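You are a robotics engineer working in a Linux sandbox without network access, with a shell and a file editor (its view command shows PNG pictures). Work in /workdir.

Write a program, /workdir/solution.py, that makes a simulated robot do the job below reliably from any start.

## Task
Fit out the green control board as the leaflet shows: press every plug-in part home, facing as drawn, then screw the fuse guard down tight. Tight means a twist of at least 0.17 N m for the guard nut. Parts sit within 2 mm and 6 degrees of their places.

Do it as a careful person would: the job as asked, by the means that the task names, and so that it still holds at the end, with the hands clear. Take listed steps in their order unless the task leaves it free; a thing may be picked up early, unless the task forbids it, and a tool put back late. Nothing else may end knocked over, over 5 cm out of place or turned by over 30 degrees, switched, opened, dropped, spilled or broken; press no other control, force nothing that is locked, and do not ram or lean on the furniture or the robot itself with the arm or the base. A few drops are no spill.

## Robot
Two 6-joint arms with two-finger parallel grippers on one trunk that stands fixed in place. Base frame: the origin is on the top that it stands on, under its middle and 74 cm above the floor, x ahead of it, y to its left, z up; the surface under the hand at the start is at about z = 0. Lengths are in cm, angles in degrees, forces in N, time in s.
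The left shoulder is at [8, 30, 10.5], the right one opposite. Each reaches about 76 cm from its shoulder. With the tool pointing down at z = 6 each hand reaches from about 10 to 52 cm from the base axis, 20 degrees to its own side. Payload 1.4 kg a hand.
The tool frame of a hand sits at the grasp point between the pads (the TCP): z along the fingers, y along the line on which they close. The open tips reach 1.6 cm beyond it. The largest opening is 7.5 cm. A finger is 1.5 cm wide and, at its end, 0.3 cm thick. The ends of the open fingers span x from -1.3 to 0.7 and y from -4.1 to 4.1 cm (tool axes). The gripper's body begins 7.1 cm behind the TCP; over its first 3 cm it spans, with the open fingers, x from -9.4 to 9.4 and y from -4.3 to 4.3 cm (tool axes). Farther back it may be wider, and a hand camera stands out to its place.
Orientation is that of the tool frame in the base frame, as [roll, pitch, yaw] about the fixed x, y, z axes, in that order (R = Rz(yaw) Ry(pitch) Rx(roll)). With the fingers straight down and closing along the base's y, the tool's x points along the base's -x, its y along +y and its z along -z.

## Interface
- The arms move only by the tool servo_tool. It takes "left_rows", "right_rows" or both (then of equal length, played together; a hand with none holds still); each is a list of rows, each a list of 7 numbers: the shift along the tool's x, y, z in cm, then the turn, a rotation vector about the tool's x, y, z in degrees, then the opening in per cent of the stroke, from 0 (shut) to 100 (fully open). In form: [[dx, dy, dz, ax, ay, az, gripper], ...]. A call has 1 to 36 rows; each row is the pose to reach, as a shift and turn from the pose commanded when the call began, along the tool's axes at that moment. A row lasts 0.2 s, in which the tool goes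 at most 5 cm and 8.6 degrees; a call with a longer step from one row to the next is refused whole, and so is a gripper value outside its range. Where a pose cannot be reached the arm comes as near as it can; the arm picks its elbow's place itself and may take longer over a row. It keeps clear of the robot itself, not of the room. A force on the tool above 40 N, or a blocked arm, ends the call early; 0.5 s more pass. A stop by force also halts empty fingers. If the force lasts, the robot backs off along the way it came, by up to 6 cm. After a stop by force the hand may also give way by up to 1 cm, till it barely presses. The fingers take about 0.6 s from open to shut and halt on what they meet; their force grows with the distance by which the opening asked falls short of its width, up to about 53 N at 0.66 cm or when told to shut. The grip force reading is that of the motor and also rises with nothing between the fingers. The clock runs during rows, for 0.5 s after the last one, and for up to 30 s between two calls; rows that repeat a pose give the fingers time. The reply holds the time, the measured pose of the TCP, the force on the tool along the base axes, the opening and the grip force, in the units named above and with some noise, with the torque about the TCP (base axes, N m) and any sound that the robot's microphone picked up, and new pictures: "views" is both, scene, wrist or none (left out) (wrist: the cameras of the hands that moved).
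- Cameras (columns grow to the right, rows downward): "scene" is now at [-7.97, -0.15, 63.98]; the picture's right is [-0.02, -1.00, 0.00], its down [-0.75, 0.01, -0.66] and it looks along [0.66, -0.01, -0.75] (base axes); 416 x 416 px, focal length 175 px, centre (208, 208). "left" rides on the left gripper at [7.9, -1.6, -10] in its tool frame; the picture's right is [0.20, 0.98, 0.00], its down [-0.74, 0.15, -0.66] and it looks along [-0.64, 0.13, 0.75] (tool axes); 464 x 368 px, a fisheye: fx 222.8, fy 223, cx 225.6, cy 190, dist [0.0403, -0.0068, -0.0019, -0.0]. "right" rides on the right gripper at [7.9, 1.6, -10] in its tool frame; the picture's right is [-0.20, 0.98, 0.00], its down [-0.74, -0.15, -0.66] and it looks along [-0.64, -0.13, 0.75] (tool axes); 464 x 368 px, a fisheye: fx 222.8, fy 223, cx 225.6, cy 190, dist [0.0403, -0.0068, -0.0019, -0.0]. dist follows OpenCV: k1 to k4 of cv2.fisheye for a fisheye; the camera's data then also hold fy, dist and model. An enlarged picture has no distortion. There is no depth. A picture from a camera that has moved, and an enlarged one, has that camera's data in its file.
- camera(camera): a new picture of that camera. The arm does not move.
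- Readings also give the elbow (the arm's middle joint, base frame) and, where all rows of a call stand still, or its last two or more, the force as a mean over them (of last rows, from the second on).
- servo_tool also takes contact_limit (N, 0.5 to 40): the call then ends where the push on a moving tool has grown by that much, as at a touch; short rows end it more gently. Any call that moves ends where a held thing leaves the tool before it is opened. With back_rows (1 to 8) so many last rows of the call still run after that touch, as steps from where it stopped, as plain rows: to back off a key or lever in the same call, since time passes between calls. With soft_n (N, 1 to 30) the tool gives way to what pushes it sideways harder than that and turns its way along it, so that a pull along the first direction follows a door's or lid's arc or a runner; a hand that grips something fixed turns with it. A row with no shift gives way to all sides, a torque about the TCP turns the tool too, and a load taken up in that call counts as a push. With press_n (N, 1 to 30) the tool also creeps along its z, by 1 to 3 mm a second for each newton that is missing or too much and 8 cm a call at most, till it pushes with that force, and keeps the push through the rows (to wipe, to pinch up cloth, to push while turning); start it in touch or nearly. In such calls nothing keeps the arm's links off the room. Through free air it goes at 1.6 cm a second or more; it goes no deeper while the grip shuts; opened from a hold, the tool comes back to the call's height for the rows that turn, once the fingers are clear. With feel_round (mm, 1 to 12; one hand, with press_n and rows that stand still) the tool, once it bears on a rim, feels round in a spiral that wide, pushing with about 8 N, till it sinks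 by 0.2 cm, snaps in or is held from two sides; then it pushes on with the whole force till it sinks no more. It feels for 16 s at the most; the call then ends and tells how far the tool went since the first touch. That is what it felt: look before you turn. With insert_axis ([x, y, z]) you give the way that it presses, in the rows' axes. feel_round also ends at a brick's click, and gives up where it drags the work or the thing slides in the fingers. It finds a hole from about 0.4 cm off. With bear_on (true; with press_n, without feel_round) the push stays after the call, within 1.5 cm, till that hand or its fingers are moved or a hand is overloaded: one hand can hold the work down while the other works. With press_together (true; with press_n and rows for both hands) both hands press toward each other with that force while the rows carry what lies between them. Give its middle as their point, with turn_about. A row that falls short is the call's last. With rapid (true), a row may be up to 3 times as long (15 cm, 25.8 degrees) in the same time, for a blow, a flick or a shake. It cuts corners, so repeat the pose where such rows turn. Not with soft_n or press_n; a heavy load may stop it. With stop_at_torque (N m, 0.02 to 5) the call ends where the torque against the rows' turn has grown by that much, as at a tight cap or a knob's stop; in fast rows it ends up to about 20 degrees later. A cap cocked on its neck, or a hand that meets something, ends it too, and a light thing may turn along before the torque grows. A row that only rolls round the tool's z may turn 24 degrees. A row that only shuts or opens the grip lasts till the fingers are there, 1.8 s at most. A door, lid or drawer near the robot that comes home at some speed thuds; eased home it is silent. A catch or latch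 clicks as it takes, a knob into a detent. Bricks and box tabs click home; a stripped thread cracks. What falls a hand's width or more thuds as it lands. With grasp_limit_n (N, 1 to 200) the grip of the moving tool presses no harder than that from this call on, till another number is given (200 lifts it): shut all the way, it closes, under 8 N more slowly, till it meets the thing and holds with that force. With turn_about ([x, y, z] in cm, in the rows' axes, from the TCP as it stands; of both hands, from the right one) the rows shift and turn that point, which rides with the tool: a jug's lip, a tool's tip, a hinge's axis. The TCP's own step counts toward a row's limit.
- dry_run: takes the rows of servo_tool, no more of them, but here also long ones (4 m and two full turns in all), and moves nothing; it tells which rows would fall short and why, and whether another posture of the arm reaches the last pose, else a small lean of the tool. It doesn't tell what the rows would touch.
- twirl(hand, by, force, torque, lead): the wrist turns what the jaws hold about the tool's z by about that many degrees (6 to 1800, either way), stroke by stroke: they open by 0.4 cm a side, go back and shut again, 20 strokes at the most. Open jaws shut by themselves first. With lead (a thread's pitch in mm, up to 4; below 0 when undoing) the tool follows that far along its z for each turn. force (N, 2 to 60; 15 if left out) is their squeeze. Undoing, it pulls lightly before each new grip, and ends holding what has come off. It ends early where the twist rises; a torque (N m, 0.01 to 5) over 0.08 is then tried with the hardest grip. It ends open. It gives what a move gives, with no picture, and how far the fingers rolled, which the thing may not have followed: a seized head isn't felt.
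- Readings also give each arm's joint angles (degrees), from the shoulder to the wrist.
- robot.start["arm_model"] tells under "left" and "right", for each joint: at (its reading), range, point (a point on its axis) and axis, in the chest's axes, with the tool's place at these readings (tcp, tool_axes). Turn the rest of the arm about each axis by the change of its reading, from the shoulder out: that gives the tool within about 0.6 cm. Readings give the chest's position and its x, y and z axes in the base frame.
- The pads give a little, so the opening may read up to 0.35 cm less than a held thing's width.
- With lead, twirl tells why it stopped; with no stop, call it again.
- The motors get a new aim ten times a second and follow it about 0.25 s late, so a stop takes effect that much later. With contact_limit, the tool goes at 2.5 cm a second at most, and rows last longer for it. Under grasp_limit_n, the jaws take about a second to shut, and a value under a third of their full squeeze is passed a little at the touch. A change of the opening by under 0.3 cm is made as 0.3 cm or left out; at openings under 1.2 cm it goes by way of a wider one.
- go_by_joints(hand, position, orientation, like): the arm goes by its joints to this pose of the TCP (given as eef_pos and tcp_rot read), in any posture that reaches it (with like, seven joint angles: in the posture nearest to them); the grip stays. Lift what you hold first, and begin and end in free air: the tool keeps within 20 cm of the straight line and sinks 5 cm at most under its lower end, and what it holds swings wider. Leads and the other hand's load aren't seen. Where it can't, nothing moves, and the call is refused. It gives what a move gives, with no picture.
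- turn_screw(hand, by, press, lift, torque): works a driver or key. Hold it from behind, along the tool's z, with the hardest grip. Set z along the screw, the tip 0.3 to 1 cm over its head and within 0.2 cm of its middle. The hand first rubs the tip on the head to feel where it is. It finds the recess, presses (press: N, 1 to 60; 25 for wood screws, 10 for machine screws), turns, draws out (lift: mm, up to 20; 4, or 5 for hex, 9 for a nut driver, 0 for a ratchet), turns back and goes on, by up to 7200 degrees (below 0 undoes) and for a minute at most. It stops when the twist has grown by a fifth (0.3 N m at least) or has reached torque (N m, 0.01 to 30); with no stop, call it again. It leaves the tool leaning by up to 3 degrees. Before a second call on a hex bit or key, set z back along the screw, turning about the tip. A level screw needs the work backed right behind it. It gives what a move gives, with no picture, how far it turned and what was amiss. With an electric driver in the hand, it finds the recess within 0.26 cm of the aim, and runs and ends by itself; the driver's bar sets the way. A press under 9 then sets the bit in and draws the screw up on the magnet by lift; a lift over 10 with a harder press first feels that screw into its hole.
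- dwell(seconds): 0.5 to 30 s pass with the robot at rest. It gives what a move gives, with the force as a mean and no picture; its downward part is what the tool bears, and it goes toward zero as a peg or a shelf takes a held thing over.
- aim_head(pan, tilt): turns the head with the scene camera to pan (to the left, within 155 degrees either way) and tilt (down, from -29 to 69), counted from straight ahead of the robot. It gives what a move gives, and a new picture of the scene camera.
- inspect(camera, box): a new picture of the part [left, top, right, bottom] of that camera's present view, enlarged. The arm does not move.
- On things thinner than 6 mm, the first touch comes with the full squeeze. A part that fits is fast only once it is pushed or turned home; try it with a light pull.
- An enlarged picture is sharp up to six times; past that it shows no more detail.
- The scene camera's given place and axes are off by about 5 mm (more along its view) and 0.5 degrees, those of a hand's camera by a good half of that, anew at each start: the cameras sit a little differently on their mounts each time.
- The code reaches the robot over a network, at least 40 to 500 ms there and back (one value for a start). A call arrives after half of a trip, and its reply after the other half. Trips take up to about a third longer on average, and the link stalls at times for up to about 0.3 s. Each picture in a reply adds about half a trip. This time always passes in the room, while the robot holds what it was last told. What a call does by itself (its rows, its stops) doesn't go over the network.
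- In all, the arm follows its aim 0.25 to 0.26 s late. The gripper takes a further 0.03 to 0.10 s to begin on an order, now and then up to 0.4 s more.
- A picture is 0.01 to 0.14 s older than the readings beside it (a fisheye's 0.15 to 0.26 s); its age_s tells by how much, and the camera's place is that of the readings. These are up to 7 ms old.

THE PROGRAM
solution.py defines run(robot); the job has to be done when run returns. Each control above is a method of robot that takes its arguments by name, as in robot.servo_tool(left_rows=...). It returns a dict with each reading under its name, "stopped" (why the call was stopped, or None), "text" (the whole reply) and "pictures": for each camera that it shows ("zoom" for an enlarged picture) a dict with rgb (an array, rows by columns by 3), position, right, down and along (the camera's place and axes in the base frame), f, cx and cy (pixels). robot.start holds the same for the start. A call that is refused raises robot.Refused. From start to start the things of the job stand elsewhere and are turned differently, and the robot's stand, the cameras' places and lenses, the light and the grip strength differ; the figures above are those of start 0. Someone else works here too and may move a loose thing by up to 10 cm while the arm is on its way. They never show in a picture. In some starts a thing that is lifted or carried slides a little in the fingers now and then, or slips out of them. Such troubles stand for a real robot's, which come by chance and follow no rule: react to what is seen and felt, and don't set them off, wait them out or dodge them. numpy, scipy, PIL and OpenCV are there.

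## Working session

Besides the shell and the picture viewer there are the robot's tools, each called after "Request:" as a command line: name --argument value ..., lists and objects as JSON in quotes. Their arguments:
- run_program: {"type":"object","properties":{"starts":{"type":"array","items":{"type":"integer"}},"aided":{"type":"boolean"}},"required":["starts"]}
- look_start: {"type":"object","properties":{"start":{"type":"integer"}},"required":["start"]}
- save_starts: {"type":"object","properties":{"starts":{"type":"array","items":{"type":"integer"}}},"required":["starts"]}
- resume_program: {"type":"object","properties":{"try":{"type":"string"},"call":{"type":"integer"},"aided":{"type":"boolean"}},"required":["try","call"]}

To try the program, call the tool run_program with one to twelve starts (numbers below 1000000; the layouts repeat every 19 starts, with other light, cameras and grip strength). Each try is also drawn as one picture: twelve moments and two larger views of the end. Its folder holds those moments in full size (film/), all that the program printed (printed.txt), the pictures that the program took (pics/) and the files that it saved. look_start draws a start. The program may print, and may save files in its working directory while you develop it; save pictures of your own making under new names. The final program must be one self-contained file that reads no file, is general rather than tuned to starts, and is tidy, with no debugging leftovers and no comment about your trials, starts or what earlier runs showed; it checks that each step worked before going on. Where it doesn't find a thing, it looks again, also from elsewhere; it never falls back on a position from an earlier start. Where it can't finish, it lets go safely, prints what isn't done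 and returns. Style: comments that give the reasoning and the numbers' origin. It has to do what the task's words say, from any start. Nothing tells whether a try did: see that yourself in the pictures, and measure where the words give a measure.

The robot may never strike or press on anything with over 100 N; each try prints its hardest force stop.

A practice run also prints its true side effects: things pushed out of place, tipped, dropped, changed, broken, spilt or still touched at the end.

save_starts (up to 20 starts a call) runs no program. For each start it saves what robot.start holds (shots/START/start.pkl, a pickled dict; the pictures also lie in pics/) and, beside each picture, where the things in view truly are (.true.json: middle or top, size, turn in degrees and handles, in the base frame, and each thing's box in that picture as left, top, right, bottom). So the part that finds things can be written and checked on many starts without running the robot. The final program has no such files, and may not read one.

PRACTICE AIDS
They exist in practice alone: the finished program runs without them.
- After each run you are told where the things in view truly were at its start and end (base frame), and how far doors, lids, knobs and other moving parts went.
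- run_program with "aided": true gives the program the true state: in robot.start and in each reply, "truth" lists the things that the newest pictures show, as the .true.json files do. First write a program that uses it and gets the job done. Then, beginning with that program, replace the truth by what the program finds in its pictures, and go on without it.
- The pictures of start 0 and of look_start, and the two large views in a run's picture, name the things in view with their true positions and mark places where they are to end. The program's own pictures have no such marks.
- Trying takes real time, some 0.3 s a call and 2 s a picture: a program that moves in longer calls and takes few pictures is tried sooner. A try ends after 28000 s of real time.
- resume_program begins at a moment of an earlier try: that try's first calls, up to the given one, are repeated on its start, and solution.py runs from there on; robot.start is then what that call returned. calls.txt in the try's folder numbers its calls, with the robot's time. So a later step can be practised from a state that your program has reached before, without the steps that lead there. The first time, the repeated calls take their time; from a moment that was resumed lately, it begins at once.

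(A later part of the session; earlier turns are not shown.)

```bash
cd /workdir; cat src/h_motion.py
```

```text
# ----------------------------------------------------------------------------------------------
# Moving an arm
# ----------------------------------------------------------------------------------------------

# Friction lets each joint trail its aim by about this many degrees.
BAND = np.array([0.45, 1.3, 1.1, 1.4, 1.0, 1.0])
# More exactly, in degrees: its own friction, and for each metre by which the hand reaches out, more friction and sag.
FRICTION, LOADED, SAG = np.array([[0.38, 0.33, 1.05, 1.22, 0.95, 0.74], [0, 3.2, 0.3, 0, 0, 0], [0, 0.9, 1.0, 0, 0, 0]])
# N m for each radian that a joint is behind its aim, as the readings of force and pose together show.
STIFFNESS = np.array([80, 80, 80, 10, 10, 10])
# Raised and folded back, out of the head's view of the table and of the other arm's way.
AWAY = np.array([0.0, -40, 85, 10, 0, 0])
# Everything of the job is lower than this, so a hand that stays above it knocks nothing over.
CEILING = 7.5
# The least twist for a nut, in N m.
TIGHT = 0.17


class Trouble(Exception):
    """A step didn't go as meant. The job then looks again and tries anew."""


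def eased(count):
    shares = np.arange(1, count + 1) / count
    return 0.5 * shares + 0.25 * (1 - np.cos(np.pi * shares))


def wave(count):
    return np.sin(2 * np.pi * np.arange(1, count + 1) / count)


class Link:
    """The robot, with the last readings that it gave and the sounds that it has heard."""

    def __init__(self, robot):
        self.robot, self.reply, self.heard = robot, robot.start, ""

    def call(self, name, **arguments):
        try:
            reply = getattr(self.robot, name)(**arguments)
        except self.robot.Refused as refusal:
            raise Trouble(f"{name} was refused: {refusal}") from refusal
        if "left_eef_pos" in reply:
            self.reply = reply
        self.heard += str(reply.get("heard", ""))
        return reply

    def enlarge(self, camera, frame):
        return self.call("inspect", camera=camera, box=[float(edge) for edge in frame])["pictures"]["zoom"]


class Arm:
    """Joint angles come in three kinds: aim (as commanded), read (as the motors tell) and joints (as they are)."""

    def __init__(self, link, name):
        self.link, self.name, self.lens = link, name, link.reply["pictures"][name]
        self.given_mount = inverse(read_pose(link.reply, name)) @ camera_pose(self.lens)
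        self.base, self.mount = BASES[name], self.given_mount
        self.offsets, self.flex, self.gear_play = np.zeros((3, 6))
        self.home, self.grey = self.read, mat_colour(self.lens["rgb"])
        self.aim, self.opening = self.read, STROKE
        # Where its last glide ended, which is in free air.
        self.haven = self.read
        self.other, self.held, self.grasp = None, None, None
        # Poses of the tool at which it has failed to take a part.
        self.failures = []

    def tool_at(self, joints):
        return tool_at(self.base, joints)

    def joints_for(self, tool):
        return joints_for(self.base, tool)

    def leeway(self, joints):
        return np.minimum(leeway(joints), leeway(joints - self.offsets))

    def lag(self, joints, way):
        """By how much the aim leads the readings of joints that move some way, from -1 to 1 for each."""
        lever = levers(joints)
        return way * (FRICTION + LOADED * np.abs(lever)) - SAG * lever

    def trim(self, joints, way):
        """What to add to joint angles to get the aim that takes them there, coming some way."""
        return self.lag(joints, way) + way * self.gear_play - self.offsets - self.flex * levers(joints)

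    @property
    def read(self):
        return joints_for(BASES[self.name], read_pose(self.link.reply, self.name))

    @property
    def pull(self):
        """From -1 to 1 for each joint: to which side of its play the motor has drawn it."""
        return np.clip((self.aim - self.read) / (0.85 * BAND), -1, 1)

    @property
    def joints(self):
        return self.read + self.offsets + self.flex * levers(self.read) - self.gear_play * self.pull

    @property
    def tool(self):
        return self.tool_at(self.joints)

    @property
    def camera(self):
        return self.tool @ self.mount

    @property
    def width(self):
        return self.link.reply[self.name + "_gripper_width"]

    @property
    def force(self):
        return np.array(self.link.reply[self.name + "_wrist_force"])

    @property
    def twist(self):
        """The torque that resists a clockwise turn, as seen from above."""
        return self.link.reply[self.name + "_moment"][2]

    def strain(self, force, point):
        """How far the aim has to lead the joints for the arm to put a force on a point."""
        torques = [link[:3, :3] @ axis @ np.cross(point - link[:3, 3], force) / 100
                   for link, axis in zip(links(self.base, self.joints), AXES)]
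        return np.degrees(torques / STIFFNESS)

    @property
    def fingers(self):
        return fingers(round(self.width * 20) / 20), self.tool

    @property
    def load(self):
        """The pose of what it holds."""
        return self.tool @ inverse(self.grasp.frame)

    def correct_grasp(self, expected, seen):
        """The held part was expected at one pose and has been seen at another."""
        change = inverse(seen) @ expected
        self.grasp = replace(self.grasp, frame=change @ self.grasp.frame, centre=carry(change, self.grasp.centre))

    def bulk(self, joints=None):
        load = carry(inverse(self.grasp.frame), skin(self.held.shape, 1.5)) if self.held else np.zeros((0, 3))
        return Bulk(self.base, self.joints if joints is None else joints, max(self.width, self.opening), load)

    def look(self, point, half):
        """An enlarged view of what lies within half (cm) of a point."""
        lens, (x, y, z) = self.lens, carry(inverse(self.camera), point)
        off = np.arctan2(np.hypot(x, y), z)
        radius = lens["f"] * off * np.polyval([*lens["dist"][::-1], 1], off ** 2)
        size = np.array(lens["rgb"].shape[1::-1])
        # Past six times, an enlarged picture shows no more.
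        half = np.clip(lens["f"] * np.arctan(half / norm([x, y, z])), size[0] / 12, 0.4 * size[1])
        middle = np.clip([lens["cx"], lens["cy"]] + radius * unit([x, y]), half + 1, size - half - 1)
        return View(self.link.enlarge(self.name, [*middle - half, *middle + half]), self.camera, self.grey)

    def check(self, reply):
        """After a stop or a row that fell short, the robot has another aim than the one it was given."""
        amiss = reply["stopped"] or next((key for key in reply if "out of reach" in key), None)
        if amiss:
            self.find_aim()
            raise Trouble(f"the {self.name} arm stopped: {amiss}")

    def play(self, path, **options):
        """Aim at these joint angles, one row for each."""
        path = np.clip(path, *LIMITS)
        if np.isnan(path).any():
            raise Trouble(f"the {self.name} arm can't reach that far")
        steps = inverse(self.tool_at(self.aim)) @ self.tool_at(path)
        rows = np.c_[steps[:, :3, 3], spin_of(steps), np.full(len(path), 100 * self.opening / STROKE)]
        reply = self.link.call("servo_tool", **{self.name + "_rows": rows.round(4).tolist()}, **options)
        self.aim = path[-1]
        trace_play(self, len(path))
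        self.check(reply)

    def grip(self, opening, force=200):
        self.opening = float(np.clip(opening, 0, STROKE))
        self.play([self.aim], grasp_limit_n=force)

    def find_aim(self):
        """Rows count from the robot's own aim, so when that is in doubt, give it a new one outright."""
        aim, tool = self.read, read_pose(self.link.reply, self.name)
        with warnings.catch_warnings():
            warnings.simplefilter("ignore")  # of gimbal lock, which does no harm here
            angles = Rotation.from_matrix(tool[:3, :3]).as_euler("xyz", degrees=True)
        self.aim = aim
        self.link.call("go_by_joints", hand=self.name, position=tool[:3, 3].tolist(), orientation=angles.tolist(),
                       like=self.link.reply[self.name + "_joint angles"])
        trace("found aim", self.name, self.aim - self.read, self.force)

    def rows_to(self, aim, pace, least=1):
        """The fewest eased rows to an aim, with each at most pace times as long as a plain row may be."""
        for count in range(least, 36):
            path = self.aim + np.outer([0, *eased(count)], aim - self.aim)
            tools = self.tool_at(path)
            far, turned = gap(tools[:-1], tools[1:])
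            if max(far.max() / 5, turned.max() / 8.6) < pace:
                break
        return list(path[1:])

    def glide(self, joints, rest=1):
        """Go briskly and straight in joint space, then rest for some rows. One call may not make a half turn."""
        start, end = self.aim, joints + self.trim(joints, 0)
        tools = self.tool_at(np.linspace(start, end, 20))
        parts = int(gap(tools[:-1], tools[1:])[1].sum() / 170) + 1
        for part, aim in enumerate(np.linspace(start, end, parts + 1)[1:], 1):
            self.play(self.rows_to(aim, 2.3, 2) + [aim] * (rest if part == parts else 1), rapid=True)
        # Friction alone doesn't keep a joint this far from its aim.
        if np.abs(self.aim - self.read).max() > 5:
            self.play([self.aim] * 3)
        if np.abs(self.aim - self.read).max() > 5:
            trace("astray", self.name, self.aim - self.read)
            self.find_aim()
            raise Trouble(f"the {self.name} arm has gone astray")
        self.haven = joints

    def route(self, goal, terrain, other):
        """Joint angles to go through, with 2.2 cm of room save near the ends; None if none are found."""
        start = self.joints
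        ends = self.bulk(np.array([start, goal]))
        at_ends, lowest = ends.room(terrain, other), ends.points[..., 2].min(1)

        def clear(a, b):
            path = np.linspace(a, b, int(np.abs(b - a) @ [1, 1, 0.8, 0.5, 0.4, 0.2] / 3) + 3)
            if self.leeway(path).min() < min(self.leeway(start), 0):
                return False
            bulk = self.bulk(path)
            far = norm(bulk.tool[:, None, :3, 3] - ends.tool[:, :3, 3])
            high = bulk.points[..., 2].min(1) >= np.minimum((lowest - 0.3 + 0.4 * far).min(1), CEILING)
            return high.all() and (bulk.room(terrain, other) >= np.minimum((at_ends - 0.3 + 0.15 * far).min(1), 2.2)).all()

        def raised(joints, by):
            return np.clip(joints - [0, by, 0, 0, 0, 0], LIMITS[0] + 4, LIMITS[1] - 4)

        if clear(start, goal):
            return [goal]
        # Ways grow from both ends, first as a person would lift or back off and then by chance, till two meet.
        outs, ins = [[start]], [[goal]]
        for n in range(240):
            ways, far_ways = (outs, ins) if n % 2 else (ins, outs)
            way = ways[0 if n < 6 else CHANCE.integers(len(ways))]
            via = [raised(way[-1], 12), self.joints_for(self.tool_at(way[-1]) @ shift(z=-6)), raised(way[-1], 28), AWAY,
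                   *raised(way[-1] + CHANCE.normal(size=(4, 6)) * [25, 15, 20, 25, 20, 20], 10)][n // 2 % 8]
            if self.leeway(via) > 2 and clear(way[-1], via):
                ways.append([*way, via])
                for far_way in sorted(far_ways, key=lambda w: 20 * len(w) + np.abs(w[-1] - via).max())[:4]:
                    if clear(via, far_way[-1]):
                        whole = [*way, via, *far_way[::-1]][::1 if n % 2 else -1]
                        for i in range(len(whole) - 2, 0, -1):
                            if len(whole) > 3 and clear(whole[i - 1], whole[i + 1]):
                                del whole[i]
                        return whole[1:]
        return None

    def slide(self, tool, step=0.7):
        """Go straight to a pose, by about step (cm) a row. Joints that reverse have their friction taken up first."""
        start, lag = self.tool, self.aim - self.read
        far, turned = gap(start, tool)
        path = self.joints_for(between(start, tool, eased(min(int(max(far / step, turned / 4)) + 2, 30))))
        move = path[-1] - self.joints
        reverse = (np.sign(move) * lag < 0.4 * BAND) & (np.abs(move) > 0.12)
        trims = np.where(reverse, self.trim(self.joints, np.sign(move)), self.aim - self.joints)
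        first = self.rows_to(self.joints + trims, 0.9) if reverse.any() else []
        self.play([*first, *path + trims, path[-1] + trims])

    def lean(self, by):
        """Move the aim by a vector. Against something firm, the soft arm then pushes that way, by 4 to 8 N a cm."""
        tool = self.tool_at(self.aim)
        self.play(self.joints_for(between(tool, shift(*by) @ tool, [*eased(int(norm(by) / 0.6) + 2), 1])))

    def swivel(self, point, spins):
        """Turn the aim about a point by each of some rotation vectors, as far as the joints allow."""
        tool = self.tool_at(self.aim)
        path = self.joints_for(np.array([turned_about(tool, spin(by), point) for by in spins]))
        for i in np.flatnonzero(leeway(path) < 0):
            path[i] = path[i - 1] if i else self.aim
        self.play(path, rapid=True)

    def press(self, force, point):
        """Push straight down through a point. Merely aiming deeper would also push sideways, by up to half as much."""
        way = np.sign(self.joints_for(shift(z=-1) @ self.tool) - self.joints)
        aim = self.read + self.lag(self.joints, way) + self.strain(-force * Z, point)
        self.play(self.rows_to(aim, 0.3, 2) + [aim])

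    def feel(self, force):
        """Let the robot feel round for the hole under what the hand holds, 3 mm wide."""
        self.link.call("servo_tool", **{self.name + "_rows": [[0] * 7] * 3}, press_n=force, feel_round=3,
                       insert_axis=(-Z @ self.tool[:3, :3]).tolist())
        trace("feel", self.link.reply["stopped"], self.link.reply["text"][-260:].replace("\n", " | "))
        self.find_aim()

    def lifts(self):
        """Pull lightly, with 5 to 10 N. False: what the hand holds is fast."""
        height = self.tool[2, 3]
        self.slide(shift(z=1.3) @ self.tool)
        trace("pull", self.tool[2, 3] - height, self.force)
        return self.tool[2, 3] - height > 0.5

    def relax(self):
        """Stop pushing, and stay."""
        self.play(self.rows_to(self.read, 0.4, 2))


class Approach:
    """Brings the tool to poses that lie near one another, heading the same way (ahead) each time.

    A joint that is nudged sticks and then jumps, but after the same run-up it stops at about the same
    place. So each try takes the run-up anew, with the aim trimmed by what the last one missed.
    """

    def __init__(self, arm, tool, ahead):
        self.arm, self.ahead, self.gain = arm, ahead, 0.9
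        self.way = np.where(arm.joints_for(shift(*ahead) @ tool) < arm.joints_for(tool), -1, 1)
        self.trim = arm.trim(arm.joints_for(tool), self.way)

    def run(self, tool, run_in=0.0, force=0.0):
        """Go to a pose, straight over the last run_in cm, at whose end it may meet something and push on it.

        Gives by how many cm the tips missed that line, and by how many they fell short.
        """
        arm, tips = self.arm, carry(tool, TIP * Z)
        if arm.leeway(arm.joints_for(tool)) < -0.5:
            raise Trouble(f"the {arm.name} arm can't reach that far")
        lengths = run_in * (1 - np.r_[0, eased(int(run_in / 0.5) + 2) if run_in else []])
        path = arm.joints_for(pose(None, -np.outer(lengths, self.ahead)) @ tool) + self.trim
        slack = arm.lag(path[0], self.way) - arm.lag(path[0], -self.way)
        run_up = path[0] - np.outer(1 - np.r_[0, eased(4)], 1.2 * slack + 0.4 * self.way)
        end = path[-1] + arm.strain(force * self.ahead, tips)
        arm.play([*arm.rows_to(run_up[0], 0.5, 2), *run_up[1:], *path[1:], *np.linspace(path[-1], end, 3 if run_in else 4)[1:]])
        miss = tips - carry(arm.tool, TIP * Z)
        short = miss @ self.ahead
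        trace_run(self, tool, run_in, force, miss, short)
        goal = shift(*-short * self.ahead) @ tool if run_in else tool
        # Part of each miss is chance, so later ones count for less.
        self.trim = self.trim + self.gain * (arm.joints_for(goal) - arm.joints)
        self.gain = max(0.65 * self.gain, 0.4)
        return norm(miss - short * self.ahead), short

    def settle(self, tool, within):
        for _ in range(3):
            aside, short = self.run(tool)
            if np.hypot(aside, 0.3 * short) < within and gap(self.arm.tool, tool)[1] < 10 * within:
                break


class Winder:
    """Turns a nut stroke by stroke, with the tool upright over it. Angles count clockwise, as seen from above.

    The wrist's last axis lies 4.4 cm beside the fingers, so the whole arm has to go round in a small circle.
    """

    PITCH, OPEN = 0.1, 3.8

    def __init__(self, arm, place, height, terrain):
        self.arm, self.place, self.height = arm, place, height
        angles = np.arange(0, 720, 4.0)
        joints = arm.joints_for(self.tools(angles))
        free = arm.leeway(joints) > 4
        free[free] = Bulk(arm.base, joints[free], self.OPEN).room(terrain) > 0.4
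        spans = np.split(angles, np.flatnonzero(np.diff(free)) + 1)[int(not free[0])::2]
        self.first, self.last = max(spans, key=len, default=angles[:1])[[0, -1]]
        self.angle, self.span = self.first, self.last - self.first
        self.approach = Approach(arm, self.tools(self.first), -Z)
        # What the torque reads while the nut runs freely, which is mostly the joints' friction.
        self.idle = [0.05]

    @property
    def twist(self):
        return self.arm.twist - np.clip(np.median(self.idle), 0, 0.12)

    def tools(self, angles, rise=0.0):
        """The nut's head is 0.5 to 1.5 cm over its underside. The pads take its upper 7 mm, in their middle."""
        turns = Rotation.from_rotvec(np.multiply.outer(angles, -Z), degrees=True).as_matrix()
        return pose(turns @ spin(180 * Y), self.place + (self.height + rise + 0.8 + TIP) * Z) @ shift(x=0.15)

    def roll(self, angle, rise=0.0, **options):
        arm, by = self.arm, angle - self.angle
        angles = self.angle + by * np.r_[0, eased(int(abs(by) / 14) + 2)]
        path, ahead = (arm.joints_for(self.tools(angles + more, rise)) for more in (0, np.sign(by)))
        aims = path + arm.trim(path, np.tanh((ahead - path) / 0.02))
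        self.angle = angle
        arm.play([*arm.rows_to(aims[0], 1.5), *aims[1:], aims[-1]], rapid=True, **options)

    def take(self, force):
        """Go back with open fingers, come down round the nut and squeeze it."""
        arm = self.arm
        arm.grip(self.OPEN)
        if self.angle != self.first:
            self.roll(self.first, 0.6)
        self.approach.settle(self.tools(self.first), 0.2)
        arm.grip(0, force)
        trace("wind", arm.width, carry(inverse(self.tools(self.first)), arm.tool[:3, 3]), self.height)
        if not 2.0 < arm.width < 2.4:
            raise Trouble("the fingers missed the nut")

    def stroke(self):
        """Turn as far as the wrist goes, with a grip that slips before the thread comes to harm. False: it resists."""
        self.take(20)
        try:
            self.roll(self.last, stop_at_torque=0.1)
            self.idle.append(self.arm.twist)
        except Trouble:
            angles = np.arange(self.first, self.last)
            self.angle = angles[gap(self.tools(angles), self.arm.tool)[1].argmin()]
        trace("stroke", self.angle - self.first, self.arm.twist)
        self.height = max(self.height - self.PITCH * (self.angle - self.first) / 360, 0)
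        return self.angle == self.last and self.twist < 0.1

    def tighten(self):
        """Turn on in small steps with the full grip. False: the twist hasn't come up to TIGHT.

        Once the nut is down, each step adds about 0.025 N m, and a reading scatters by as much.
        """
        self.take(200)
        twists = []
        for angle in np.arange(self.first + 4, min(self.last, self.first + 100), 4):
            self.roll(angle)
            twists.append(self.twist)
            trace("twist", angle - self.first, twists[-1], self.arm.aim[5] - self.arm.read[5], self.arm.force)
            if len(twists) > 2 and np.mean(twists[-3:]) > TIGHT + 0.07:
                return True
            if len(twists) > 3 and max(twists[-3:]) < 0.07:
                return False
        # A weak grip slips short of that margin.
        return np.mean(twists[-6:]) > TIGHT + 0.02
```

```bash
cd /workdir; cat src/k_cell.py
```

```text
# ----------------------------------------------------------------------------------------------
# The work place: both arms, and what is known of the things in it
# ----------------------------------------------------------------------------------------------

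class Cell:
    def __init__(self, robot):
        self.link = Link(robot)
        self.arms = left, right = [Arm(self.link, name) for name in BASES]
        left.other, right.other = right, left
        self.board, self.things = None, []
        self.ground, self.clutter = Terrain(FOOTING), []
        self.head_error = np.eye(4)
        # Names and places of parts that proved not to be there, and places where something unknown lies.
        self.barred, self.suspects = [], []

    def holder(self, thing):
        return next((arm for arm in self.arms if arm.held is thing), None)

    def lying(self):
        return [thing for thing in self.things if not self.holder(thing)]

    def loose(self):
        return [thing for thing in self.lying() if thing.loose]

    def missing(self):
        """The names of the parts whose whereabouts are not known."""
        return list((Counter(name for name, _ in STEPS) - Counter(thing.name for thing in self.things)).elements())

    def lose(self, arm):
        self.things.remove(arm.held)
        arm.held = None

    def models(self, *without):
        return [thing.model for thing in self.lying() if thing not in without]

    def terrain(self, *without, clutter=True):
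        return Terrain(self.models(*without) + self.clutter * clutter, self.ground)

    def firm(self, thing):
        """What a part may be lying on."""
        return Terrain([t.model for t in self.lying() if t is not thing and (not t.loose or t.name == "guard")])

    # ------------------------------------------------------------------ going about

    def travel(self, arm, joints, terrain=None):
        """Go to some joint angles. The other arm gets out of the way first, unless it holds something."""
        terrain, other = terrain or self.terrain(), arm.other
        if not other.held and np.abs(other.joints - AWAY)[1:].max() > 6:
            self.go(other, AWAY, terrain)
        self.go(arm, joints, terrain)

    def go(self, arm, joints, terrain):
        way = arm.route(joints, terrain, arm.other.bulk()) if arm.leeway(joints) > 0 else None
        if way is None:
            raise Trouble(f"the {arm.name} arm has no free way")
        trace("go", arm.name, len(way), joints)
        for step in way:
            # The wrist creeps on for half a second, and a picture taken then wouldn't match the readings.
            arm.glide(step, 5 if step is way[-1] else 1)

    def park(self, pan=0):
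        terrain = self.terrain()
        for arm in self.arms:
            joints = AWAY + [pan * np.sign(arm.base[1, 3]), 0, 0, 0, 0, 0]
            if np.abs(arm.joints - joints).max() > 6:
                self.go(arm, joints, terrain)

    def look_from(self, arm, joints, costs, terrain, low=CEILING - 1):
        """Go to the cheapest of these postures that has room."""
        order = np.argsort(costs)[:600]
        for few in np.split(order, range(20, len(order), 20)) if len(order) else []:
            bulk = arm.bulk(joints[few])
            roomy = few[(bulk.room(terrain) > 2) & (bulk.points[..., 2].min(1) > low)]
            if len(roomy):
                return self.travel(arm, joints[roomy[0]], terrain)
        raise Trouble(f"the {arm.name} hand has nowhere to look from")

    # ------------------------------------------------------------------ seeing from the head

    def overview(self):
        """The table as the head sees it, enlarged five times, from the arms' feet to the far edge."""
        side = self.link.robot.start["pictures"]["scene"]["rgb"].shape[0] // 5
        tiles = [self.link.enlarge("scene", (u, v, u + side, v + side))
                 for v in (128, 128 + side) for u in range(0, 5 * side, side)]
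        trace_keep("tiles", tiles)
        return panorama(tiles, 5, self.head_error)

    def strangeness(self, view):
        balls = []
        for arm in self.arms:
            bulk = arm.bulk()
            balls += [*zip(bulk.balls, RADII + 0.3), *((point, 1.8) for point in bulk.points)]
        return Strangeness(view, FOOTING + self.models(), balls)

    def begin(self):
        """Raise the arms, find the board, and learn the arms' errors from it."""
        for arm in self.arms:
            arm.find_aim()
            arm.glide(arm.joints - [0, 20, 0, 0, 0, 0])
            arm.glide(AWAY)
        for pan in (0, 25, -25):
            self.link.call("aim_head", pan=pan, tilt=58)
            view = self.overview()
            fit = find_fixture(view, "board", FOOTING)
            trace_fit("board", fit)
            if fit.support > 0.5:
                break
        else:
            raise Trouble("the board is nowhere to be seen")
        self.board = Thing("board", laid_flat(view, fit.frame))
        self.things = [self.board]
        self.things += [Thing(name, laid_flat(view, find_fixture(view, name, FOOTING + self.models()).frame))
                        for name in ("rack", "tray")]
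        self.ground = Terrain(FOOTING, self.strangeness(view).keep_out)
        calibration = Calibration(self.arms, self.board)
        for arm in self.arms:
            self.calibrate(arm, calibration)

    def calibrate(self, arm, calibration):
        board, terrain, been, greys = self.board, self.terrain(), [], []
        for opening in (7, 1.5, 3, 7, 2, 4, 7):
            joints, sights = lookouts(arm, board.middle, (28, 30), 50)
            # Each posture should differ from the earlier ones in as many joints as may be.
            novelty = np.min([np.sqrt(np.abs(joints - j) @ np.diag([2, 1, 1, 1, 1.5, 0.5])).sum(1) for j in been]
                             or [-sights[:, 2]], 0)
            arm.opening = opening
            # Till the errors are known, the hand may be 4 cm from where it is read.
            self.look_from(arm, joints, -novelty, terrain, CEILING + 4)
            been.append(arm.joints)
            view = arm.look(board.middle, 17)
            pixels = grid(40, view.size[0] / 40).reshape(-1, 2) + view.size / 2
            bare = view.cast(pixels, self.models() + [arm.fingers])[1] < 0
            bare &= self.ground.over(view.on_level(pixels), 0.1) > -0.1
            if bare.sum() > 100:
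                greys.append(mat_colour(sample(view.rgb, pixels[bare]) * arm.grey))
                arm.grey = np.median(greys, 0)
                view = View(view.picture, view.camera, arm.grey)
            yaw = np.degrees(np.arctan2(board.frame[1, 0], board.frame[0, 0]))
            guess = find_flat(view, board.shape, FLAT_SIGNS["board"], [arm.fingers], board.middle[:2], (6, 6),
                              yaw + np.arange(-9, 10, 3))
            fit = Fit([view], board.shape, guess, [arm.fingers], 1.5, (2, 2, 2, 5, 5, 5))
            fit = Fit([view], board.shape, fit.frame, [arm.fingers], 0.6, (2, 2, 2, 5, 5, 5))
            trace_fit("calibration", fit)
            if fit.support > 0.45:
                calibration.add(arm, fit)
            if opening < 5:
                fit = Fit([arm.look(carry(arm.tool, -Z), 4.5)], *arm.fingers, reach=0.6, spread=(0.4,) * 3 + (0.6,) * 3,
                          pivot=arm.tool[:3, 3])
                trace_fit("fingers", fit)
                if fit.support > 0.3:
                    calibration.add(arm, fit)
            calibration.solve()
        if calibration.count(arm) < 3:
            raise Trouble(f"the {arm.name} hand's camera doesn't find the board")

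    def survey(self):
        """Find the loose things anew, from the head."""
        self.park()
        self.link.call("aim_head", pan=0, tilt=58)
        view, earlier = self.overview(), self.loose()
        fixtures = {thing.name: thing for thing in self.things if thing.name in ("rack", "tray")}
        self.things = [t for t in self.things if t not in earlier and t.name not in fixtures]
        # The board doesn't move, so where it seems to, the head's camera is off.
        fit = Fit([view], *self.board.model, self.models(self.board), 1.5, (0.6,) * 6, pivot=view.eye)
        trace_fit("head", fit)
        error = self.board.frame @ inverse(fit.frame)
        self.head_error, view.camera = error @ self.head_error, error @ view.camera
        for name, fixture in fixtures.items():
            fit = find_fixture(view, name, FOOTING + self.models())
            trace(name, fit.support, fit.frame[:3, 3])
            self.things.append(Thing(name, laid_flat(view, fit.frame)) if fit.support > 0.3 else fixture)
        for thing in earlier:
            thing.sharp = False
        strangeness = self.glean(view, self.barred, earlier)
        self.ground = Terrain(FOOTING, strangeness.keep_out)
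        self.clutter = [(LUMP, shift(x, y)) for x, y, _ in strangeness.clutter()]
        self.suspects = list(strangeness.spots(1, 0.5, 30, 4))

    def glean(self, view, barred=(), earlier=()):
        """Add those of the missing parts that show in a view."""
        if "guard" in self.missing() and not view.close:
            fit = find_guard(view, self.models(), Terrain(self.models()))
            if fit and fit.support > 0.4:
                self.things.append(Thing("guard", fit.frame))
            else:
                self.things += [thing for thing in earlier if thing.name == "guard"]
        strangeness = self.strangeness(view)
        for thing in strangeness.parts([name for name in self.missing() if name != "guard"], barred, earlier):
            thing.sure &= not view.close
            self.things.append(thing)
        trace_view("survey", view, self.models())
        trace("survey", *[f"{t.name}{'' if t.sure else '?'} {t.middle.round(1)}" for t in self.loose()], "MISSING", *self.missing())
        return strangeness

    def confirm(self):
        """Look closely at each part that is only a guess. If it is false, some other part may be lying there."""
        for thing in self.loose():
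            if not thing.sure and thing in self.things:
                with suppress(Trouble):
                    self.examine(thing)
                if thing not in self.things:
                    self.suspects.insert(0, thing.middle)

    def scan(self, places):
        """Look for the missing parts at these places, with a hand's camera."""
        for place in places:
            if self.missing():
                with suppress(Trouble):
                    self.glean(self.look_round(place, 8, (22, 30), 20, 1)[1][0])
                self.confirm()

    def search(self):
        """Find all the loose parts. What the head doesn't make out is sought from closer by, and behind the arms."""
        self.survey()
        self.confirm()
        self.scan(self.suspects[:6])
        for pan in (-40, 40):
            if self.missing():
                self.park(pan)
                self.glean(self.overview(), self.barred)
                self.confirm()
        nooks = [carry(t.frame, (x, y, 1.5)) for t in self.things if t.name in FIXTURES for x in (-6, 6) for y in (-5, 5)]
        feet = [(x, side * y, 1) for side in (1, -1) for x, y in ((16, 24), (17, 37), (7, 45))]
        self.scan([*nooks, *np.array(feet, float)])

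    # ------------------------------------------------------------------ seeing from a hand

    def around(self, point, *without):
        return [thing.model for thing in self.lying()
                if thing not in without and norm(thing.middle - point) < thing.shape.reach + 12]

    def look_round(self, point, half, distances, lean, count):
        """The nearer arm, if it has room, and its views of a place: one leaning from upright, the next well apart."""
        terrain = self.terrain()
        for arm in sorted(self.arms, key=lambda arm: norm(arm.base[:3, 3] - point)):
            joints, sights = lookouts(arm, point, distances, 50)
            rays, views = unit(sights), []
            hidden = (terrain.over(point - sights[:, None] * np.linspace(0.2, 1, 15)[:, None], 0.5) < 0).any(1)
            costs = ((np.degrees(np.arccos(-rays[:, 2])) - lean) / 40) ** 2 + norm(sights) / 5 + 5 * hidden
            with suppress(Trouble):
                for _ in range(count):
                    self.look_from(arm, joints, costs + np.abs(joints - arm.joints).max(1, initial=0) / 70, terrain)
                    views.append(arm.look(point, half))
                    costs += np.abs(np.degrees(np.arccos(0.999 * rays @ unit(point - views[0].eye))) - 38) / 6
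                return arm, views
        raise Trouble("neither hand has anywhere to look from")

    def examine(self, thing):
        """Look at a part from two sides and learn its pose, and that of whatever may be in the fingers' way."""
        guard = thing.name == "guard"
        views = self.look_round(thing.middle, thing.shape.reach + 3.5, (24, 30) if guard else (19, 28), 0, 2)[1]
        near = [t for t in self.loose()
                if t is not thing and norm(t.middle - thing.middle) < min(thing.shape.reach, 3) + t.shape.reach + 3]
        others, firm = self.around(thing.middle, thing, *near), self.firm(thing)
        if guard:
            fit = Fit(views, *thing.model, others, 1.2, (1, 1, 0.5, 2, 2, 4), slack=0.1)
        else:
            fit = recognise(views, thing.shape, thing.middle, 1.6, others, [thing.frame], slack=0.12, terrain=firm)
        trace_fit("examine " + thing.name, fit)
        middle = carry(fit.frame, thing.shape.middle)
        twins = [t for t in self.lying() if t is not thing and t.name in PARTS and norm(t.middle - middle) < 1.2]
        if fit.support < 0.42 or fit.merit < 1 or any(not twin.loose for twin in twins):
            self.things.remove(thing)
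            self.barred.append((thing.name, thing.middle))
            raise Trouble(f"there is no {thing.name} where one seemed to be")
        self.things = [t for t in self.things if t not in twins]
        for view, seen in zip(views, fit.frames):
            view.camera = fit.frame @ inverse(seen) @ view.camera
        thing.place(fit.frame)
        for fixture in self.things:
            if fixture.name in ("rack", "tray") and fixture.distance(thing.middle) < 4:
                fit = Fit(views, *fixture.model, self.around(thing.middle, fixture), 0.7, (0.4, 0.4, 0.2, 0.2, 0.2, 0.7),
                          pivot=thing.middle)
                trace_fit(fixture.name, fit)
                fixture.frame = shift(z=-fit.pivot[2] + carry(inverse(fit.frame), fit.pivot)[2]) @ fit.frame
        for neighbour in near:
            shows = all(view.inside(view.project(neighbour.middle), 10) for view in views)
            if shows and neighbour.name != "guard" and neighbour not in twins:
                fit = recognise(views, neighbour.shape, neighbour.middle, 1.0, self.around(thing.middle, neighbour),
                                [neighbour.frame], count=5, terrain=firm)
                trace_fit("neighbour " + neighbour.name, fit)
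                if fit.support > 0.4:
                    neighbour.frame = fit.frame
                    self.rest(neighbour)
        self.follow(thing, views, thing.frame, self.around(thing.middle, thing), (0.2,) * 3 + (4,) * 3)
        self.rest(thing)
        thing.sure = thing.sharp = True

    def rest(self, thing):
        """A part neither floats nor sinks in, which is surer than the height that the pictures give."""
        firm, points = self.firm(thing), carry(thing.frame, skin(thing.shape))
        sunk, afloat = -firm.over(points, -0.3).min(), firm.over(points, 0.2).min()
        trace("rest", thing.name, sunk, afloat)
        thing.frame = shift(z=sunk if 0 < sunk < 0.7 else -afloat if 0 < afloat < 0.6 else 0) @ thing.frame

    def follow(self, thing, views, guess, others, spread, axes=None):
        """Fit a part near a guess. Gives how far from it the part is, in cm and degrees.

        Some parts differ only in a stripe or a pin when turned, so what each view says of that adds up.
        """
        # A wide search may settle on the wrong edges, so it has to do clearly better than a narrow one.
        narrow, wide = (Fit(views, thing.shape, guess, others, reach, spread, axes) for reach in (0.18, 0.7))
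        first = wide if wide.merit > narrow.merit + 0.25 and wide.support > narrow.support + 0.04 else narrow
        if first.support < 0.5:
            far = sought(views, thing.shape, guess, others, spread, axes, lambda fit: fit.merit)
            trace("far", first.support, first.merit, far.support, far.merit)
            first = far if far.merit > first.merit + 0.5 and far.support > first.support + 0.08 else first
        fits = {a: Fit(views, thing.shape, first.frame @ turn(a * Z), others, 0.3, spread, axes) if a else first
                for a in thing.facings}
        for a, fit in fits.items():
            thing.facings[a] += fit.merit
        best = max(thing.facings, key=thing.facings.get)
        fit = fits[best]
        trace("facings", thing.name, *thing.facings.values(), "narrow", narrow.support, narrow.merit, "wide", wide.support, wide.merit)
        thing.facings = {(a - best) % 360: merit for a, merit in thing.facings.items()}
        thing.frame = fit.frame
        if fit.support < 0.5 and thing.name != "guard":
            again = recognise(views, thing.shape, thing.middle, 1.2, others, [fit.frame], depth=0.3)
            trace("again", fit.support, fit.merit, again.support, again.merit)
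            if again.merit > fit.merit + 1.2 and again.support > fit.support + 0.1:
                fit = again
                thing.place(fit.frame)
        trace_fit("follow " + thing.name, fit, guess)
        if fit.support < 0.3:
            raise Trouble(f"the {thing.name} isn't where it should be")
        return np.array([norm(thing.middle - carry(guess, thing.shape.middle)), thing.shape.differ(guess, thing.frame)])

    def look_in_hand(self, arm, margin=0.0):
        """Measure how a hand holds its part. The pads keep it centred and square between them.

        Gives whether it lies much as thought, and the views.
        """
        thing, tool = arm.held, arm.tool
        if arm.width < arm.grasp.width - 0.55:
            self.lose(arm)
            raise Trouble(f"the {thing.name} has slipped out")
        views = close_ups(arm, thing, arm.load, margin)
        others = self.around(tool[:3, 3]) + [a.fingers for a in self.arms]
        moved = self.follow(thing, views, arm.load, others, (0.2, 0.1, 0.2, 2, 4, 2), tool[:3, :3])
        trace("in hand", (thing.middle - carry(arm.load, thing.shape.middle)) @ tool[:3, :3], spin_of(thing.frame @ inverse(arm.load)) @ tool[:3, :3])
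        arm.correct_grasp(arm.load, thing.frame)
        return (moved < (0.4, 8)).all(), views

    def sight_lying(self, arm, thing):
        """Measure a part from the hand that is about to pick it up. False: it lies otherwise than thought."""
        others = self.around(thing.middle, thing) + [arm.fingers]
        moved = self.follow(thing, close_ups(arm, thing, thing.frame, 1), thing.frame, others, (0.3, 0.3, 0.22, 2, 2, 2))
        trace("sighted", moved)
        return (moved < (1.6, 14)).all()

    def sight_offered(self, arm, thing, again):
        """The same for a part in the other hand. The two arms' readings may be a centimetre apart.

        One picture tells poorly how far off a thing is. So each hand's camera finds the other hand's
        fingers, and the two lines of sight are crossed.
        """
        giver = arm.other
        error = thing.middle - carry(giver.load, thing.shape.middle)
        views = {arm: arm.look(carry(thing.frame, giver.grasp.centre), min(thing.shape.reach, 4) + 2),
                 giver: giver.look(carry(arm.tool, Z) - error, 4)}
        # Dark fingers before a dark hand are easily mistaken, so at first they are sought together with the part.
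        both = Shape(giver.fingers[0].solids + [Solid(carry(inverse(giver.grasp.frame), solid.corners), solid.stuff)
                                                for solid in thing.shape.solids])
        for reach in (0.35, 0.25) if again else (None, 0.35, 0.25):
            crossings, misses = [], []
            for hand, sign in ((arm, 1), (giver, -1)):
                view, shape, tool = views[hand], hand.other.fingers[0], shift(*sign * error) @ hand.other.tool
                tips, spread = carry(tool, Z), (0.7, 0.7, 0.02, 1.5, 1.5, 1.5)
                axes, others = swing(Z, tips - view.eye), [hand.fingers]
                if hand is arm and reach != 0.25:
                    shape = both
                else:
                    others.append((thing.shape, shift(*error * (hand is arm)) @ giver.load))
                if reach:
                    fit = Fit([view], shape, tool, others, reach, spread, axes, tips)
                else:
                    fit = sought([view], shape, tool, others, spread, axes, lambda fit: fit.count, tips)
                trace_fit("fingers of " + hand.other.name, fit) if reach == 0.25 else None
                if fit.support > 0.3:
                    crossings.append(axes[:, :2] @ axes[:, :2].T)
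                    misses.append(crossings[-1] @ (sign * (fit.pivot - tips)))
            if not misses:
                raise Trouble("the hands don't see each other")
            error = error + np.linalg.solve(0.03 * np.eye(3) + sum(crossings), sum(misses))
        thing.frame = seen = shift(*error) @ giver.load
        trace("offered", error, len(misses))
        if thing.name == "guard":
            return True
        # What the giver's camera told least well of the part is its distance.
        axes = swing(Z, thing.middle - error - views[giver].eye)
        others = [arm.fingers, (giver.fingers[0], seen @ giver.grasp.frame)]
        moved = self.follow(thing, [views[arm]], seen, others, (0.06, 0.06, 0.3, 2, 2, 2), axes)
        trace("sighted", moved)
        if moved[0] < 0.6 or moved[1] > 14:
            giver.correct_grasp(seen, thing.frame)
        return (moved < (0.6, 14)).all()

    def comes_along(self, arm, rack, rise):
        """Whether the rack has risen with a part that a hand has lifted from it by rise; None if that doesn't show."""
        place, others = carry(arm.load, arm.held.shape.middle) - rise * Z, [arm.fingers, (arm.held.shape, arm.load)]
        views, spread = [arm.look(place, 6)], (0.4, 0.4, 0.4, 4, 4, 1)
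        fit = max((Fit(views, rack.shape, shift(z=z) @ rack.frame, others, 0.6, spread, pivot=place + z * Z)
                   for z in (0, rise)), key=lambda fit: fit.support)
        trace_fit("lifted rack", fit)
        trace("rack rose", fit.pivot - place, rise)
        return bool(fit.pivot[2] - place[2] > 0.5 * rise) if fit.support > 0.4 else None

    def see_seat(self, arm, views, seat, height):
        """A seat's pose as a hand's camera sees the board round it, which takes out what is left of the arm's error."""
        place = carry(self.board.frame @ seat, height * Z)
        others = self.around(place, self.board) + [arm.fingers] + ([arm.held.model] if arm.held else [])
        spread = (0.3, 0.3, 0.3, 0.4, 0.4, 0.4)
        fit = Fit(views, *self.board.model, others, 0.45, spread, pivot=place)
        if fit.support < 0.45:
            far = sought(views, *self.board.model, others, spread, None, lambda fit: fit.count, place)
            trace("far", fit.support, far.support)
            fit = far if far.support > fit.support + 0.1 else fit
        trace_fit("seat", fit)
        trace("board off", fit.pivot - place, spin_of(fit.frame @ inverse(self.board.frame)))
        if fit.support < 0.25:
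            raise Trouble("the board doesn't show round the seat")
        return fit.frame @ seat

    def see_fitted(self, arm, thing, seat):
        """Gives a seat's pose and how high over it its part is, which is endless if that isn't there."""
        thing.frame = self.board.frame @ seat
        views = close_ups(arm, thing, thing.frame, 2.5)
        place = self.see_seat(arm, views, seat, 0)
        others = self.around(thing.middle, thing) + [arm.fingers]
        fit = max((Fit(views, thing.shape, shift(z=height) @ place, others, 0.35, (0.04, 0.04, 0.5, 3, 3, 3))
                   for height in (0, 0.55)), key=lambda fit: fit.merit)
        trace_fit("seated", fit)
        trace("seated", carry(inverse(place), fit.frame[:3, 3]), spin_of(inverse(place) @ fit.frame))
        return place, fit.frame[2, 3] - place[2, 3] if fit.support > 0.25 and fit.merit > 0.5 else np.inf


LUMP = Shape([box("print", (1, 1), (0, 3))])


def close_ups(arm, thing, frame, margin):
    """Views of a part that is thought to be at a pose. Of the guard it is the ends that count."""
    if thing.name == "guard":
        return [arm.look(carry(frame, (x, 0, 0.4)), 3.5 + margin) for x, _ in STUDS]
    return [arm.look(carry(frame, thing.shape.middle), thing.shape.reach + 0.8 + margin)]


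def laid_flat(view, frame):
    """The pose that looks the same in a far view and lies on the table."""
    yaw = np.degrees(np.arctan2(frame[1, 0], frame[0, 0]))
    return pose(spin(yaw * Z), view.on_level(view.project(frame[:3, 3])))
```

```bash
cd /workdir; X=' go |plan' W=170 ./F 027_start130 405 1142 | cut -c1-170 | head -150
```

```text
 405 run left 0.0 aside 0.19 short -0.04 ang 0.38
 405 #75 follow green fuse sup 0.59 merit 4.09
 405 sighted [0.12 3.65]
 409 run left 1.9 aside 0.04 short 0.25 ang 0.03
 411 arrived [-0.03 -0.05 0.05] 0.12 [-0.1 0.8 1. ]
 412 shut 2.81 2.90
 414 #76 lifted rack sup 0.77
 414 rack rose [-0.38 -0.05 0.55] 0.70
 423 #77 lifted rack sup 0.49
 423 rack rose [-0.05 0.03 -0.07] 3.53
 425 far 0.48 3.78 0.48 3.76
 425 again 0.48 3.78 0.53 3.76
 425 #78 follow green fuse sup 0.48 merit 3.78
 425 in hand [-0. -0.01 0.07] [ 1.82 -5.73 -0.27]
 425 chain 5.36 left w 2.9 dip 1.0 z [1. 0. 0.2] right w 0.9 dip 1.3 z [ 0. -0.3 -1. ]
 429 #79 follow green fuse sup 0.61 merit 2.28
 429 in hand [ 0.05 0. -0. ] [-1.11 1.47 0.52]
 435 offered [0.11 0.56 0.2 ] 2
 435 #82 follow green fuse sup 0.57 merit 0.94
 435 sighted [0.09 0.76]
 440 run right 0.0 aside 0.33 short -0.09 ang 0.65
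 443 run right 0.0 aside 0.03 short -0.08 ang 0.19
 443 offered [0.12 0.45 0.21] 2
 443 #85 follow green fuse sup 0.55 merit -0.03
 443 sighted [0.05 0.27]
 448 run right 2.2 aside 0.05 short 0.04 ang 0.39
 448 arrived [-0.02 0.04 -0.04] 0.39 [-1.7 -1.5 -0.4]
 449 shut 0.80 0.90
 453 #86 follow green fuse sup 0.61 merit -0.71
 453 in hand [-0.04 -0.03 -0.03] [ 0.62 0.27 -0.47]
 453 chain 0.64 right w 0.9 dip 1.3 z [ 0. -0.3 -1. ]
 468 run right 0.0 aside 0.07 short -0.03 ang 0.48
 468 #87 follow green fuse sup 0.55 merit 1.35
 468 in hand [ 0.02 0.02 -0.02] [-0.2 0.77 0.04]
 468 #88 seat sup 0.82
 468 board off [0.22 0.06 0.07] [-0.03 0.05 0.05]
 471 run right 0.0 aside 0.01 short 0.06 ang 0.41
 474 run right 0.8 aside 0.02 short 0.11 ang 0.27
 474 tap [-0.02 0.01 0.63] [-0.02 -0.12 -0.24] F [-0.2 0. 6.1]
 491 KEY the right tool went since the first touch [-0.01, -0.01, -0.06]
 491 feel None ts allow a turn about the tool's z of: [100.0, -140.0] | the right tool went since the first touch: [-0.01, -0.01, -0.06] | chest position: [0.02, 0.0
 492 felt [-0.07 -0.04 0.62] [ 0.1 -0.29 -0.22] F [ 0.5 -0.4 2.9]
 495 KEY heard snap
 495 press [-0.16 -0.01 -0.12] [ 0. 0.5 -0.14] F [ 1.1 0.5 15.6]
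 500 STEP orange fuse 0
 513 #89 examine orange fuse sup 0.84 merit 6.90
 513 #90 follow orange fuse sup 0.84 merit 6.89
 513 chain 7.76 left w 2.9 dip 0.7 z [-0.9 0. 0.5] right w 0.9 dip 1.6 z [ 0. 0.3 -1. ]
 518 far 0.00 -6.25 0.00 -6.04
 518 again 0.00 -6.25 0.00 -3.05
 518 #91 follow orange fuse sup 0.00 merit -6.25
 518 TROUBLE the orange fuse isn't where it should be
 518 STEP orange fuse 1
 524 survey guard [ 36.9 -50.5 2.3] radio [ 18.6 -19.3 1.2] relay [22.1 -2.9 1.6] relay [ 44.1 -16.5 1.6] arming plug [21.9 -9.1 0.9] blue fuse [ 5.7 -7. 0
 552 #95 examine orange fuse sup 0.00 merit -3.73
 552 TROUBLE there is no orange fuse where one seemed to be
 552 STEP orange fuse 2
 559 survey guard [ 36.9 -50.5 2.3] radio [ 18.6 -19.3 1.3] relay [22.1 -2.9 1.6] relay [ 44.1 -16.5 1.6] arming plug [21.9 -9.1 0.9] blue fuse [ 5.7 -7. 1
 587 #99 examine orange fuse sup 0.86 merit 6.70
 587 #100 follow orange fuse sup 0.87 merit 6.70
 587 chain 6.19 left w 2.9 dip 0.7 z [-1. 0. 0.3] right w 0.9 dip 0.7 z [ 0. 0. -1.]
 591 #101 follow orange fuse sup 0.84 merit 6.62
 591 sighted [0.13 0.7 ]
 595 run left 0.0 aside 0.02 short 0.13 ang 0.36
 595 #102 follow orange fuse sup 0.82 merit 6.95
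 595 sighted [0.09 0.22]
 599 run left 1.6 aside 0.16 short 0.16 ang 0.70
 600 arrived [ 0.05 -0.11 0.09] 0.65 [ 0.7 -0.8 1.7]
 602 shut 2.81 2.90
 604 #103 follow orange fuse sup 0.58 merit 3.24
 604 in hand [-0.05 -0.03 0.04] [ 0.74 1.16 -0.09]
 604 chain 4.63 left w 2.9 dip 0.7 z [-1. -0. 0.3] right w 0.9 dip 0.7 z [ 0. 0. -1.]
 610 #104 follow orange fuse sup 0.53 merit 2.57
 610 in hand [ 0.03 -0. -0.01] [ 0.67 -1.7 0.02]
 616 offered [-0.02 0.59 0.25] 2
 616 #107 follow orange fuse sup 0.74 merit 2.70
 616 sighted [0.23 1.32]
 621 run right 0.0 aside 0.31 short -0.10 ang 0.76
 624 run right 0.0 aside 0.17 short 0.05 ang 0.12
 624 offered [0.13 0.6 0.38] 2
 624 #110 follow orange fuse sup 0.65 merit 1.59
 624 sighted [0.03 0.45]
 629 run right 1.6 aside 0.19 short 0.14 ang 0.26
 630 arrived [-0. 0.11 0.07] 0.25 [ 0.4 -0.5 1.4]
 632 shut 0.79 0.90
 636 #111 follow orange fuse sup 0.58 merit 0.49
 636 in hand [0. 0. 0.01] [ 0.21 0.74 -2.08]
 636 chain 0.17 right w 0.9 dip 0.7 z [-0. 0. -1.]
 649 run right 0.0 aside 0.15 short -0.09 ang 0.24
 649 #112 follow orange fuse sup 0.61 merit 1.72
 649 in hand [ 0.02 -0.01 -0.02] [-0.21 -0.14 0.82]
 649 #113 seat sup 0.83
 649 board off [ 0.13 0.02 -0.02] [0.13 0.3 0.01]
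 652 run right 0.0 aside 0.30 short -0.21 ang 0.64
 655 run right 0.0 aside 0.15 short 0.04 ang 0.21
 658 run right 0.0 aside 0.21 short 0.33 ang 0.49
 661 run right 0.8 aside 0.09 short 0.20 ang 0.47
 661 tap [-0.09 0.02 0.72] [-0.1 0.1 0.45] F [0. 0.2 8.4]
 664 run right 0.8 aside 0.02 short 0.25 ang 0.29
 664 tap [0.01 0.02 0.77] [ 0.1 -0.1 0.25] F [0.4 1. 5.4]
 681 KEY the right tool went since the first touch [-0.02, 0.0, -0.17]
 681 feel None ints allow a turn about the tool's z of: [110.0, -130.0] | the right tool went since the first touch: [-0.02, 0.0, -0.17] | chest position: [0.02, 0.0
 682 felt [-0.1 0.1 0.64] [ 0.09 -0.56 0.76] F [ 0.3 -0.3 2.7]
 684 press [0.01 0.01 0.3 ] [ 0.11 -0.5 0.8 ] F [ 0.8 -0.2 15.4]
 686 KEY heard snap
 686 press [-0.1 -0.02 -0.3 ] [ 0.04 -0.19 0.94] F [ 1.3 0.5 25.4]
 691 STEP blue fuse 0
 704 #114 examine blue fuse sup 0.84 merit 6.92
 704 #115 follow blue fuse sup 0.85 merit 6.87
 704 anyhow blue fuse right 5.43 [ 0. 0. 20.] 0.70
 718 #116 follow blue fuse sup 0.70 merit 7.34
 718 sighted [0.29 1.49]
 720 KEY right hand out of reach, approached as far as the arm can row 2 (row 2: the arm would meet the robot's body; short by 0.7 cm and 1.0 degrees)
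 721 TROUBLE the right arm stopped: right hand out of reach, approached as far as the arm can
 721 STEP blue fuse 1
 735 survey guard [ 36.9 -50.5 2.3] radio [ 18.6 -19.3 1.2] relay [22.1 -2.9 1.6] relay [ 44.1 -16.5 1.6] arming plug [21.9 -9.1 0.9] nut [ 46.8 -38. 0.8]
 763 #120 examine blue fuse sup 0.86 merit 7.18
 763 #121 follow blue fuse sup 0.86 merit 7.18
 763 anyhow blue fuse right 4.29 [ 0. 0. -20.] 0.70
 770 #122 follow blue fuse sup 0.80 merit 6.13
 770 sighted [0.2 0.82]
 773 run right 0.0 aside 0.17 short -0.09 ang 0.22
 773 #123 follow blue fuse sup 0.83 merit 7.34
 773 sighted [0.13 0.67]
 777 run right 1.6 aside 0.07 short 0.12 ang 0.39
 777 arrived [ 0.06 0.05 -0.12] 0.39 [ 3.9 -2.1 6.3]
 779 shut 0.00 2.90
 780 TROUBLE the fingers missed the blue fuse
 780 STEP blue fuse 2
 793 survey guard [ 36.9 -50.5 2.3] radio [ 18.6 -19.3 1.3] relay [22.1 -2.9 1.6] relay [ 44.1 -16.5 1.6] blue fuse [ 6. -5.5 1. ] arming plug [21.9 -9.1 0
 820 #127 examine blue fuse sup 0.80 merit 6.16
 820 #128 follow blue fuse sup 0.84 merit 6.21
 820 anyhow blue fuse left 4.37 [ 0. 0. -20.] 0.70
 834 #129 follow blue fuse sup 0.80 merit 5.47
 834 sighted [0.24 0.38]
 837 run left 0.0 aside 0.12 short 0.14 ang 0.42
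 837 #130 follow blue fuse sup 0.75 merit 6.37
 837 sighted [0.11 0.89]
 842 run left 1.6 aside 0.08 short 0.13 ang 0.18
 843 arrived [ 0.08 -0.01 -0.13] 0.17 [4.6 0.1 6.2]
 844 shut 0.00 2.90
 846 TROUBLE the fingers missed the blue fuse
 846 STEP blue fuse 3
 847 KEY left hand out of reach, approached as far as the arm can row 2 (row 2: the arm would meet the robot's body; short by 0.8 cm and 1.0 degrees)
 857 survey guard [ 36.9 -50.5 2.3] radio [ 18.6 -19.3 1.3] relay [22.1 -2.9 1.6] relay [ 44.1 -16.5 1.6] arming plug [21.9 -9.1 0.9] nut [ 46.8 -38. 0.8]
 886 #134 examine blue fuse sup 0.73 merit 4.62
 886 #135 follow blue fuse sup 0.74 merit 4.62
 886 TROUBLE there is no room to pick up the blue fuse
 886 STEP blue fuse 4
 894 survey guard [ 36.9 -50.5 2.3] radio [ 18.6 -19.3 1.2] relay [22.1 -2.9 1.6] relay [ 44.1 -16.5 1.6] arming plug [21.9 -9.1 0.9] nut [ 46.8 -38. 0.8]
```

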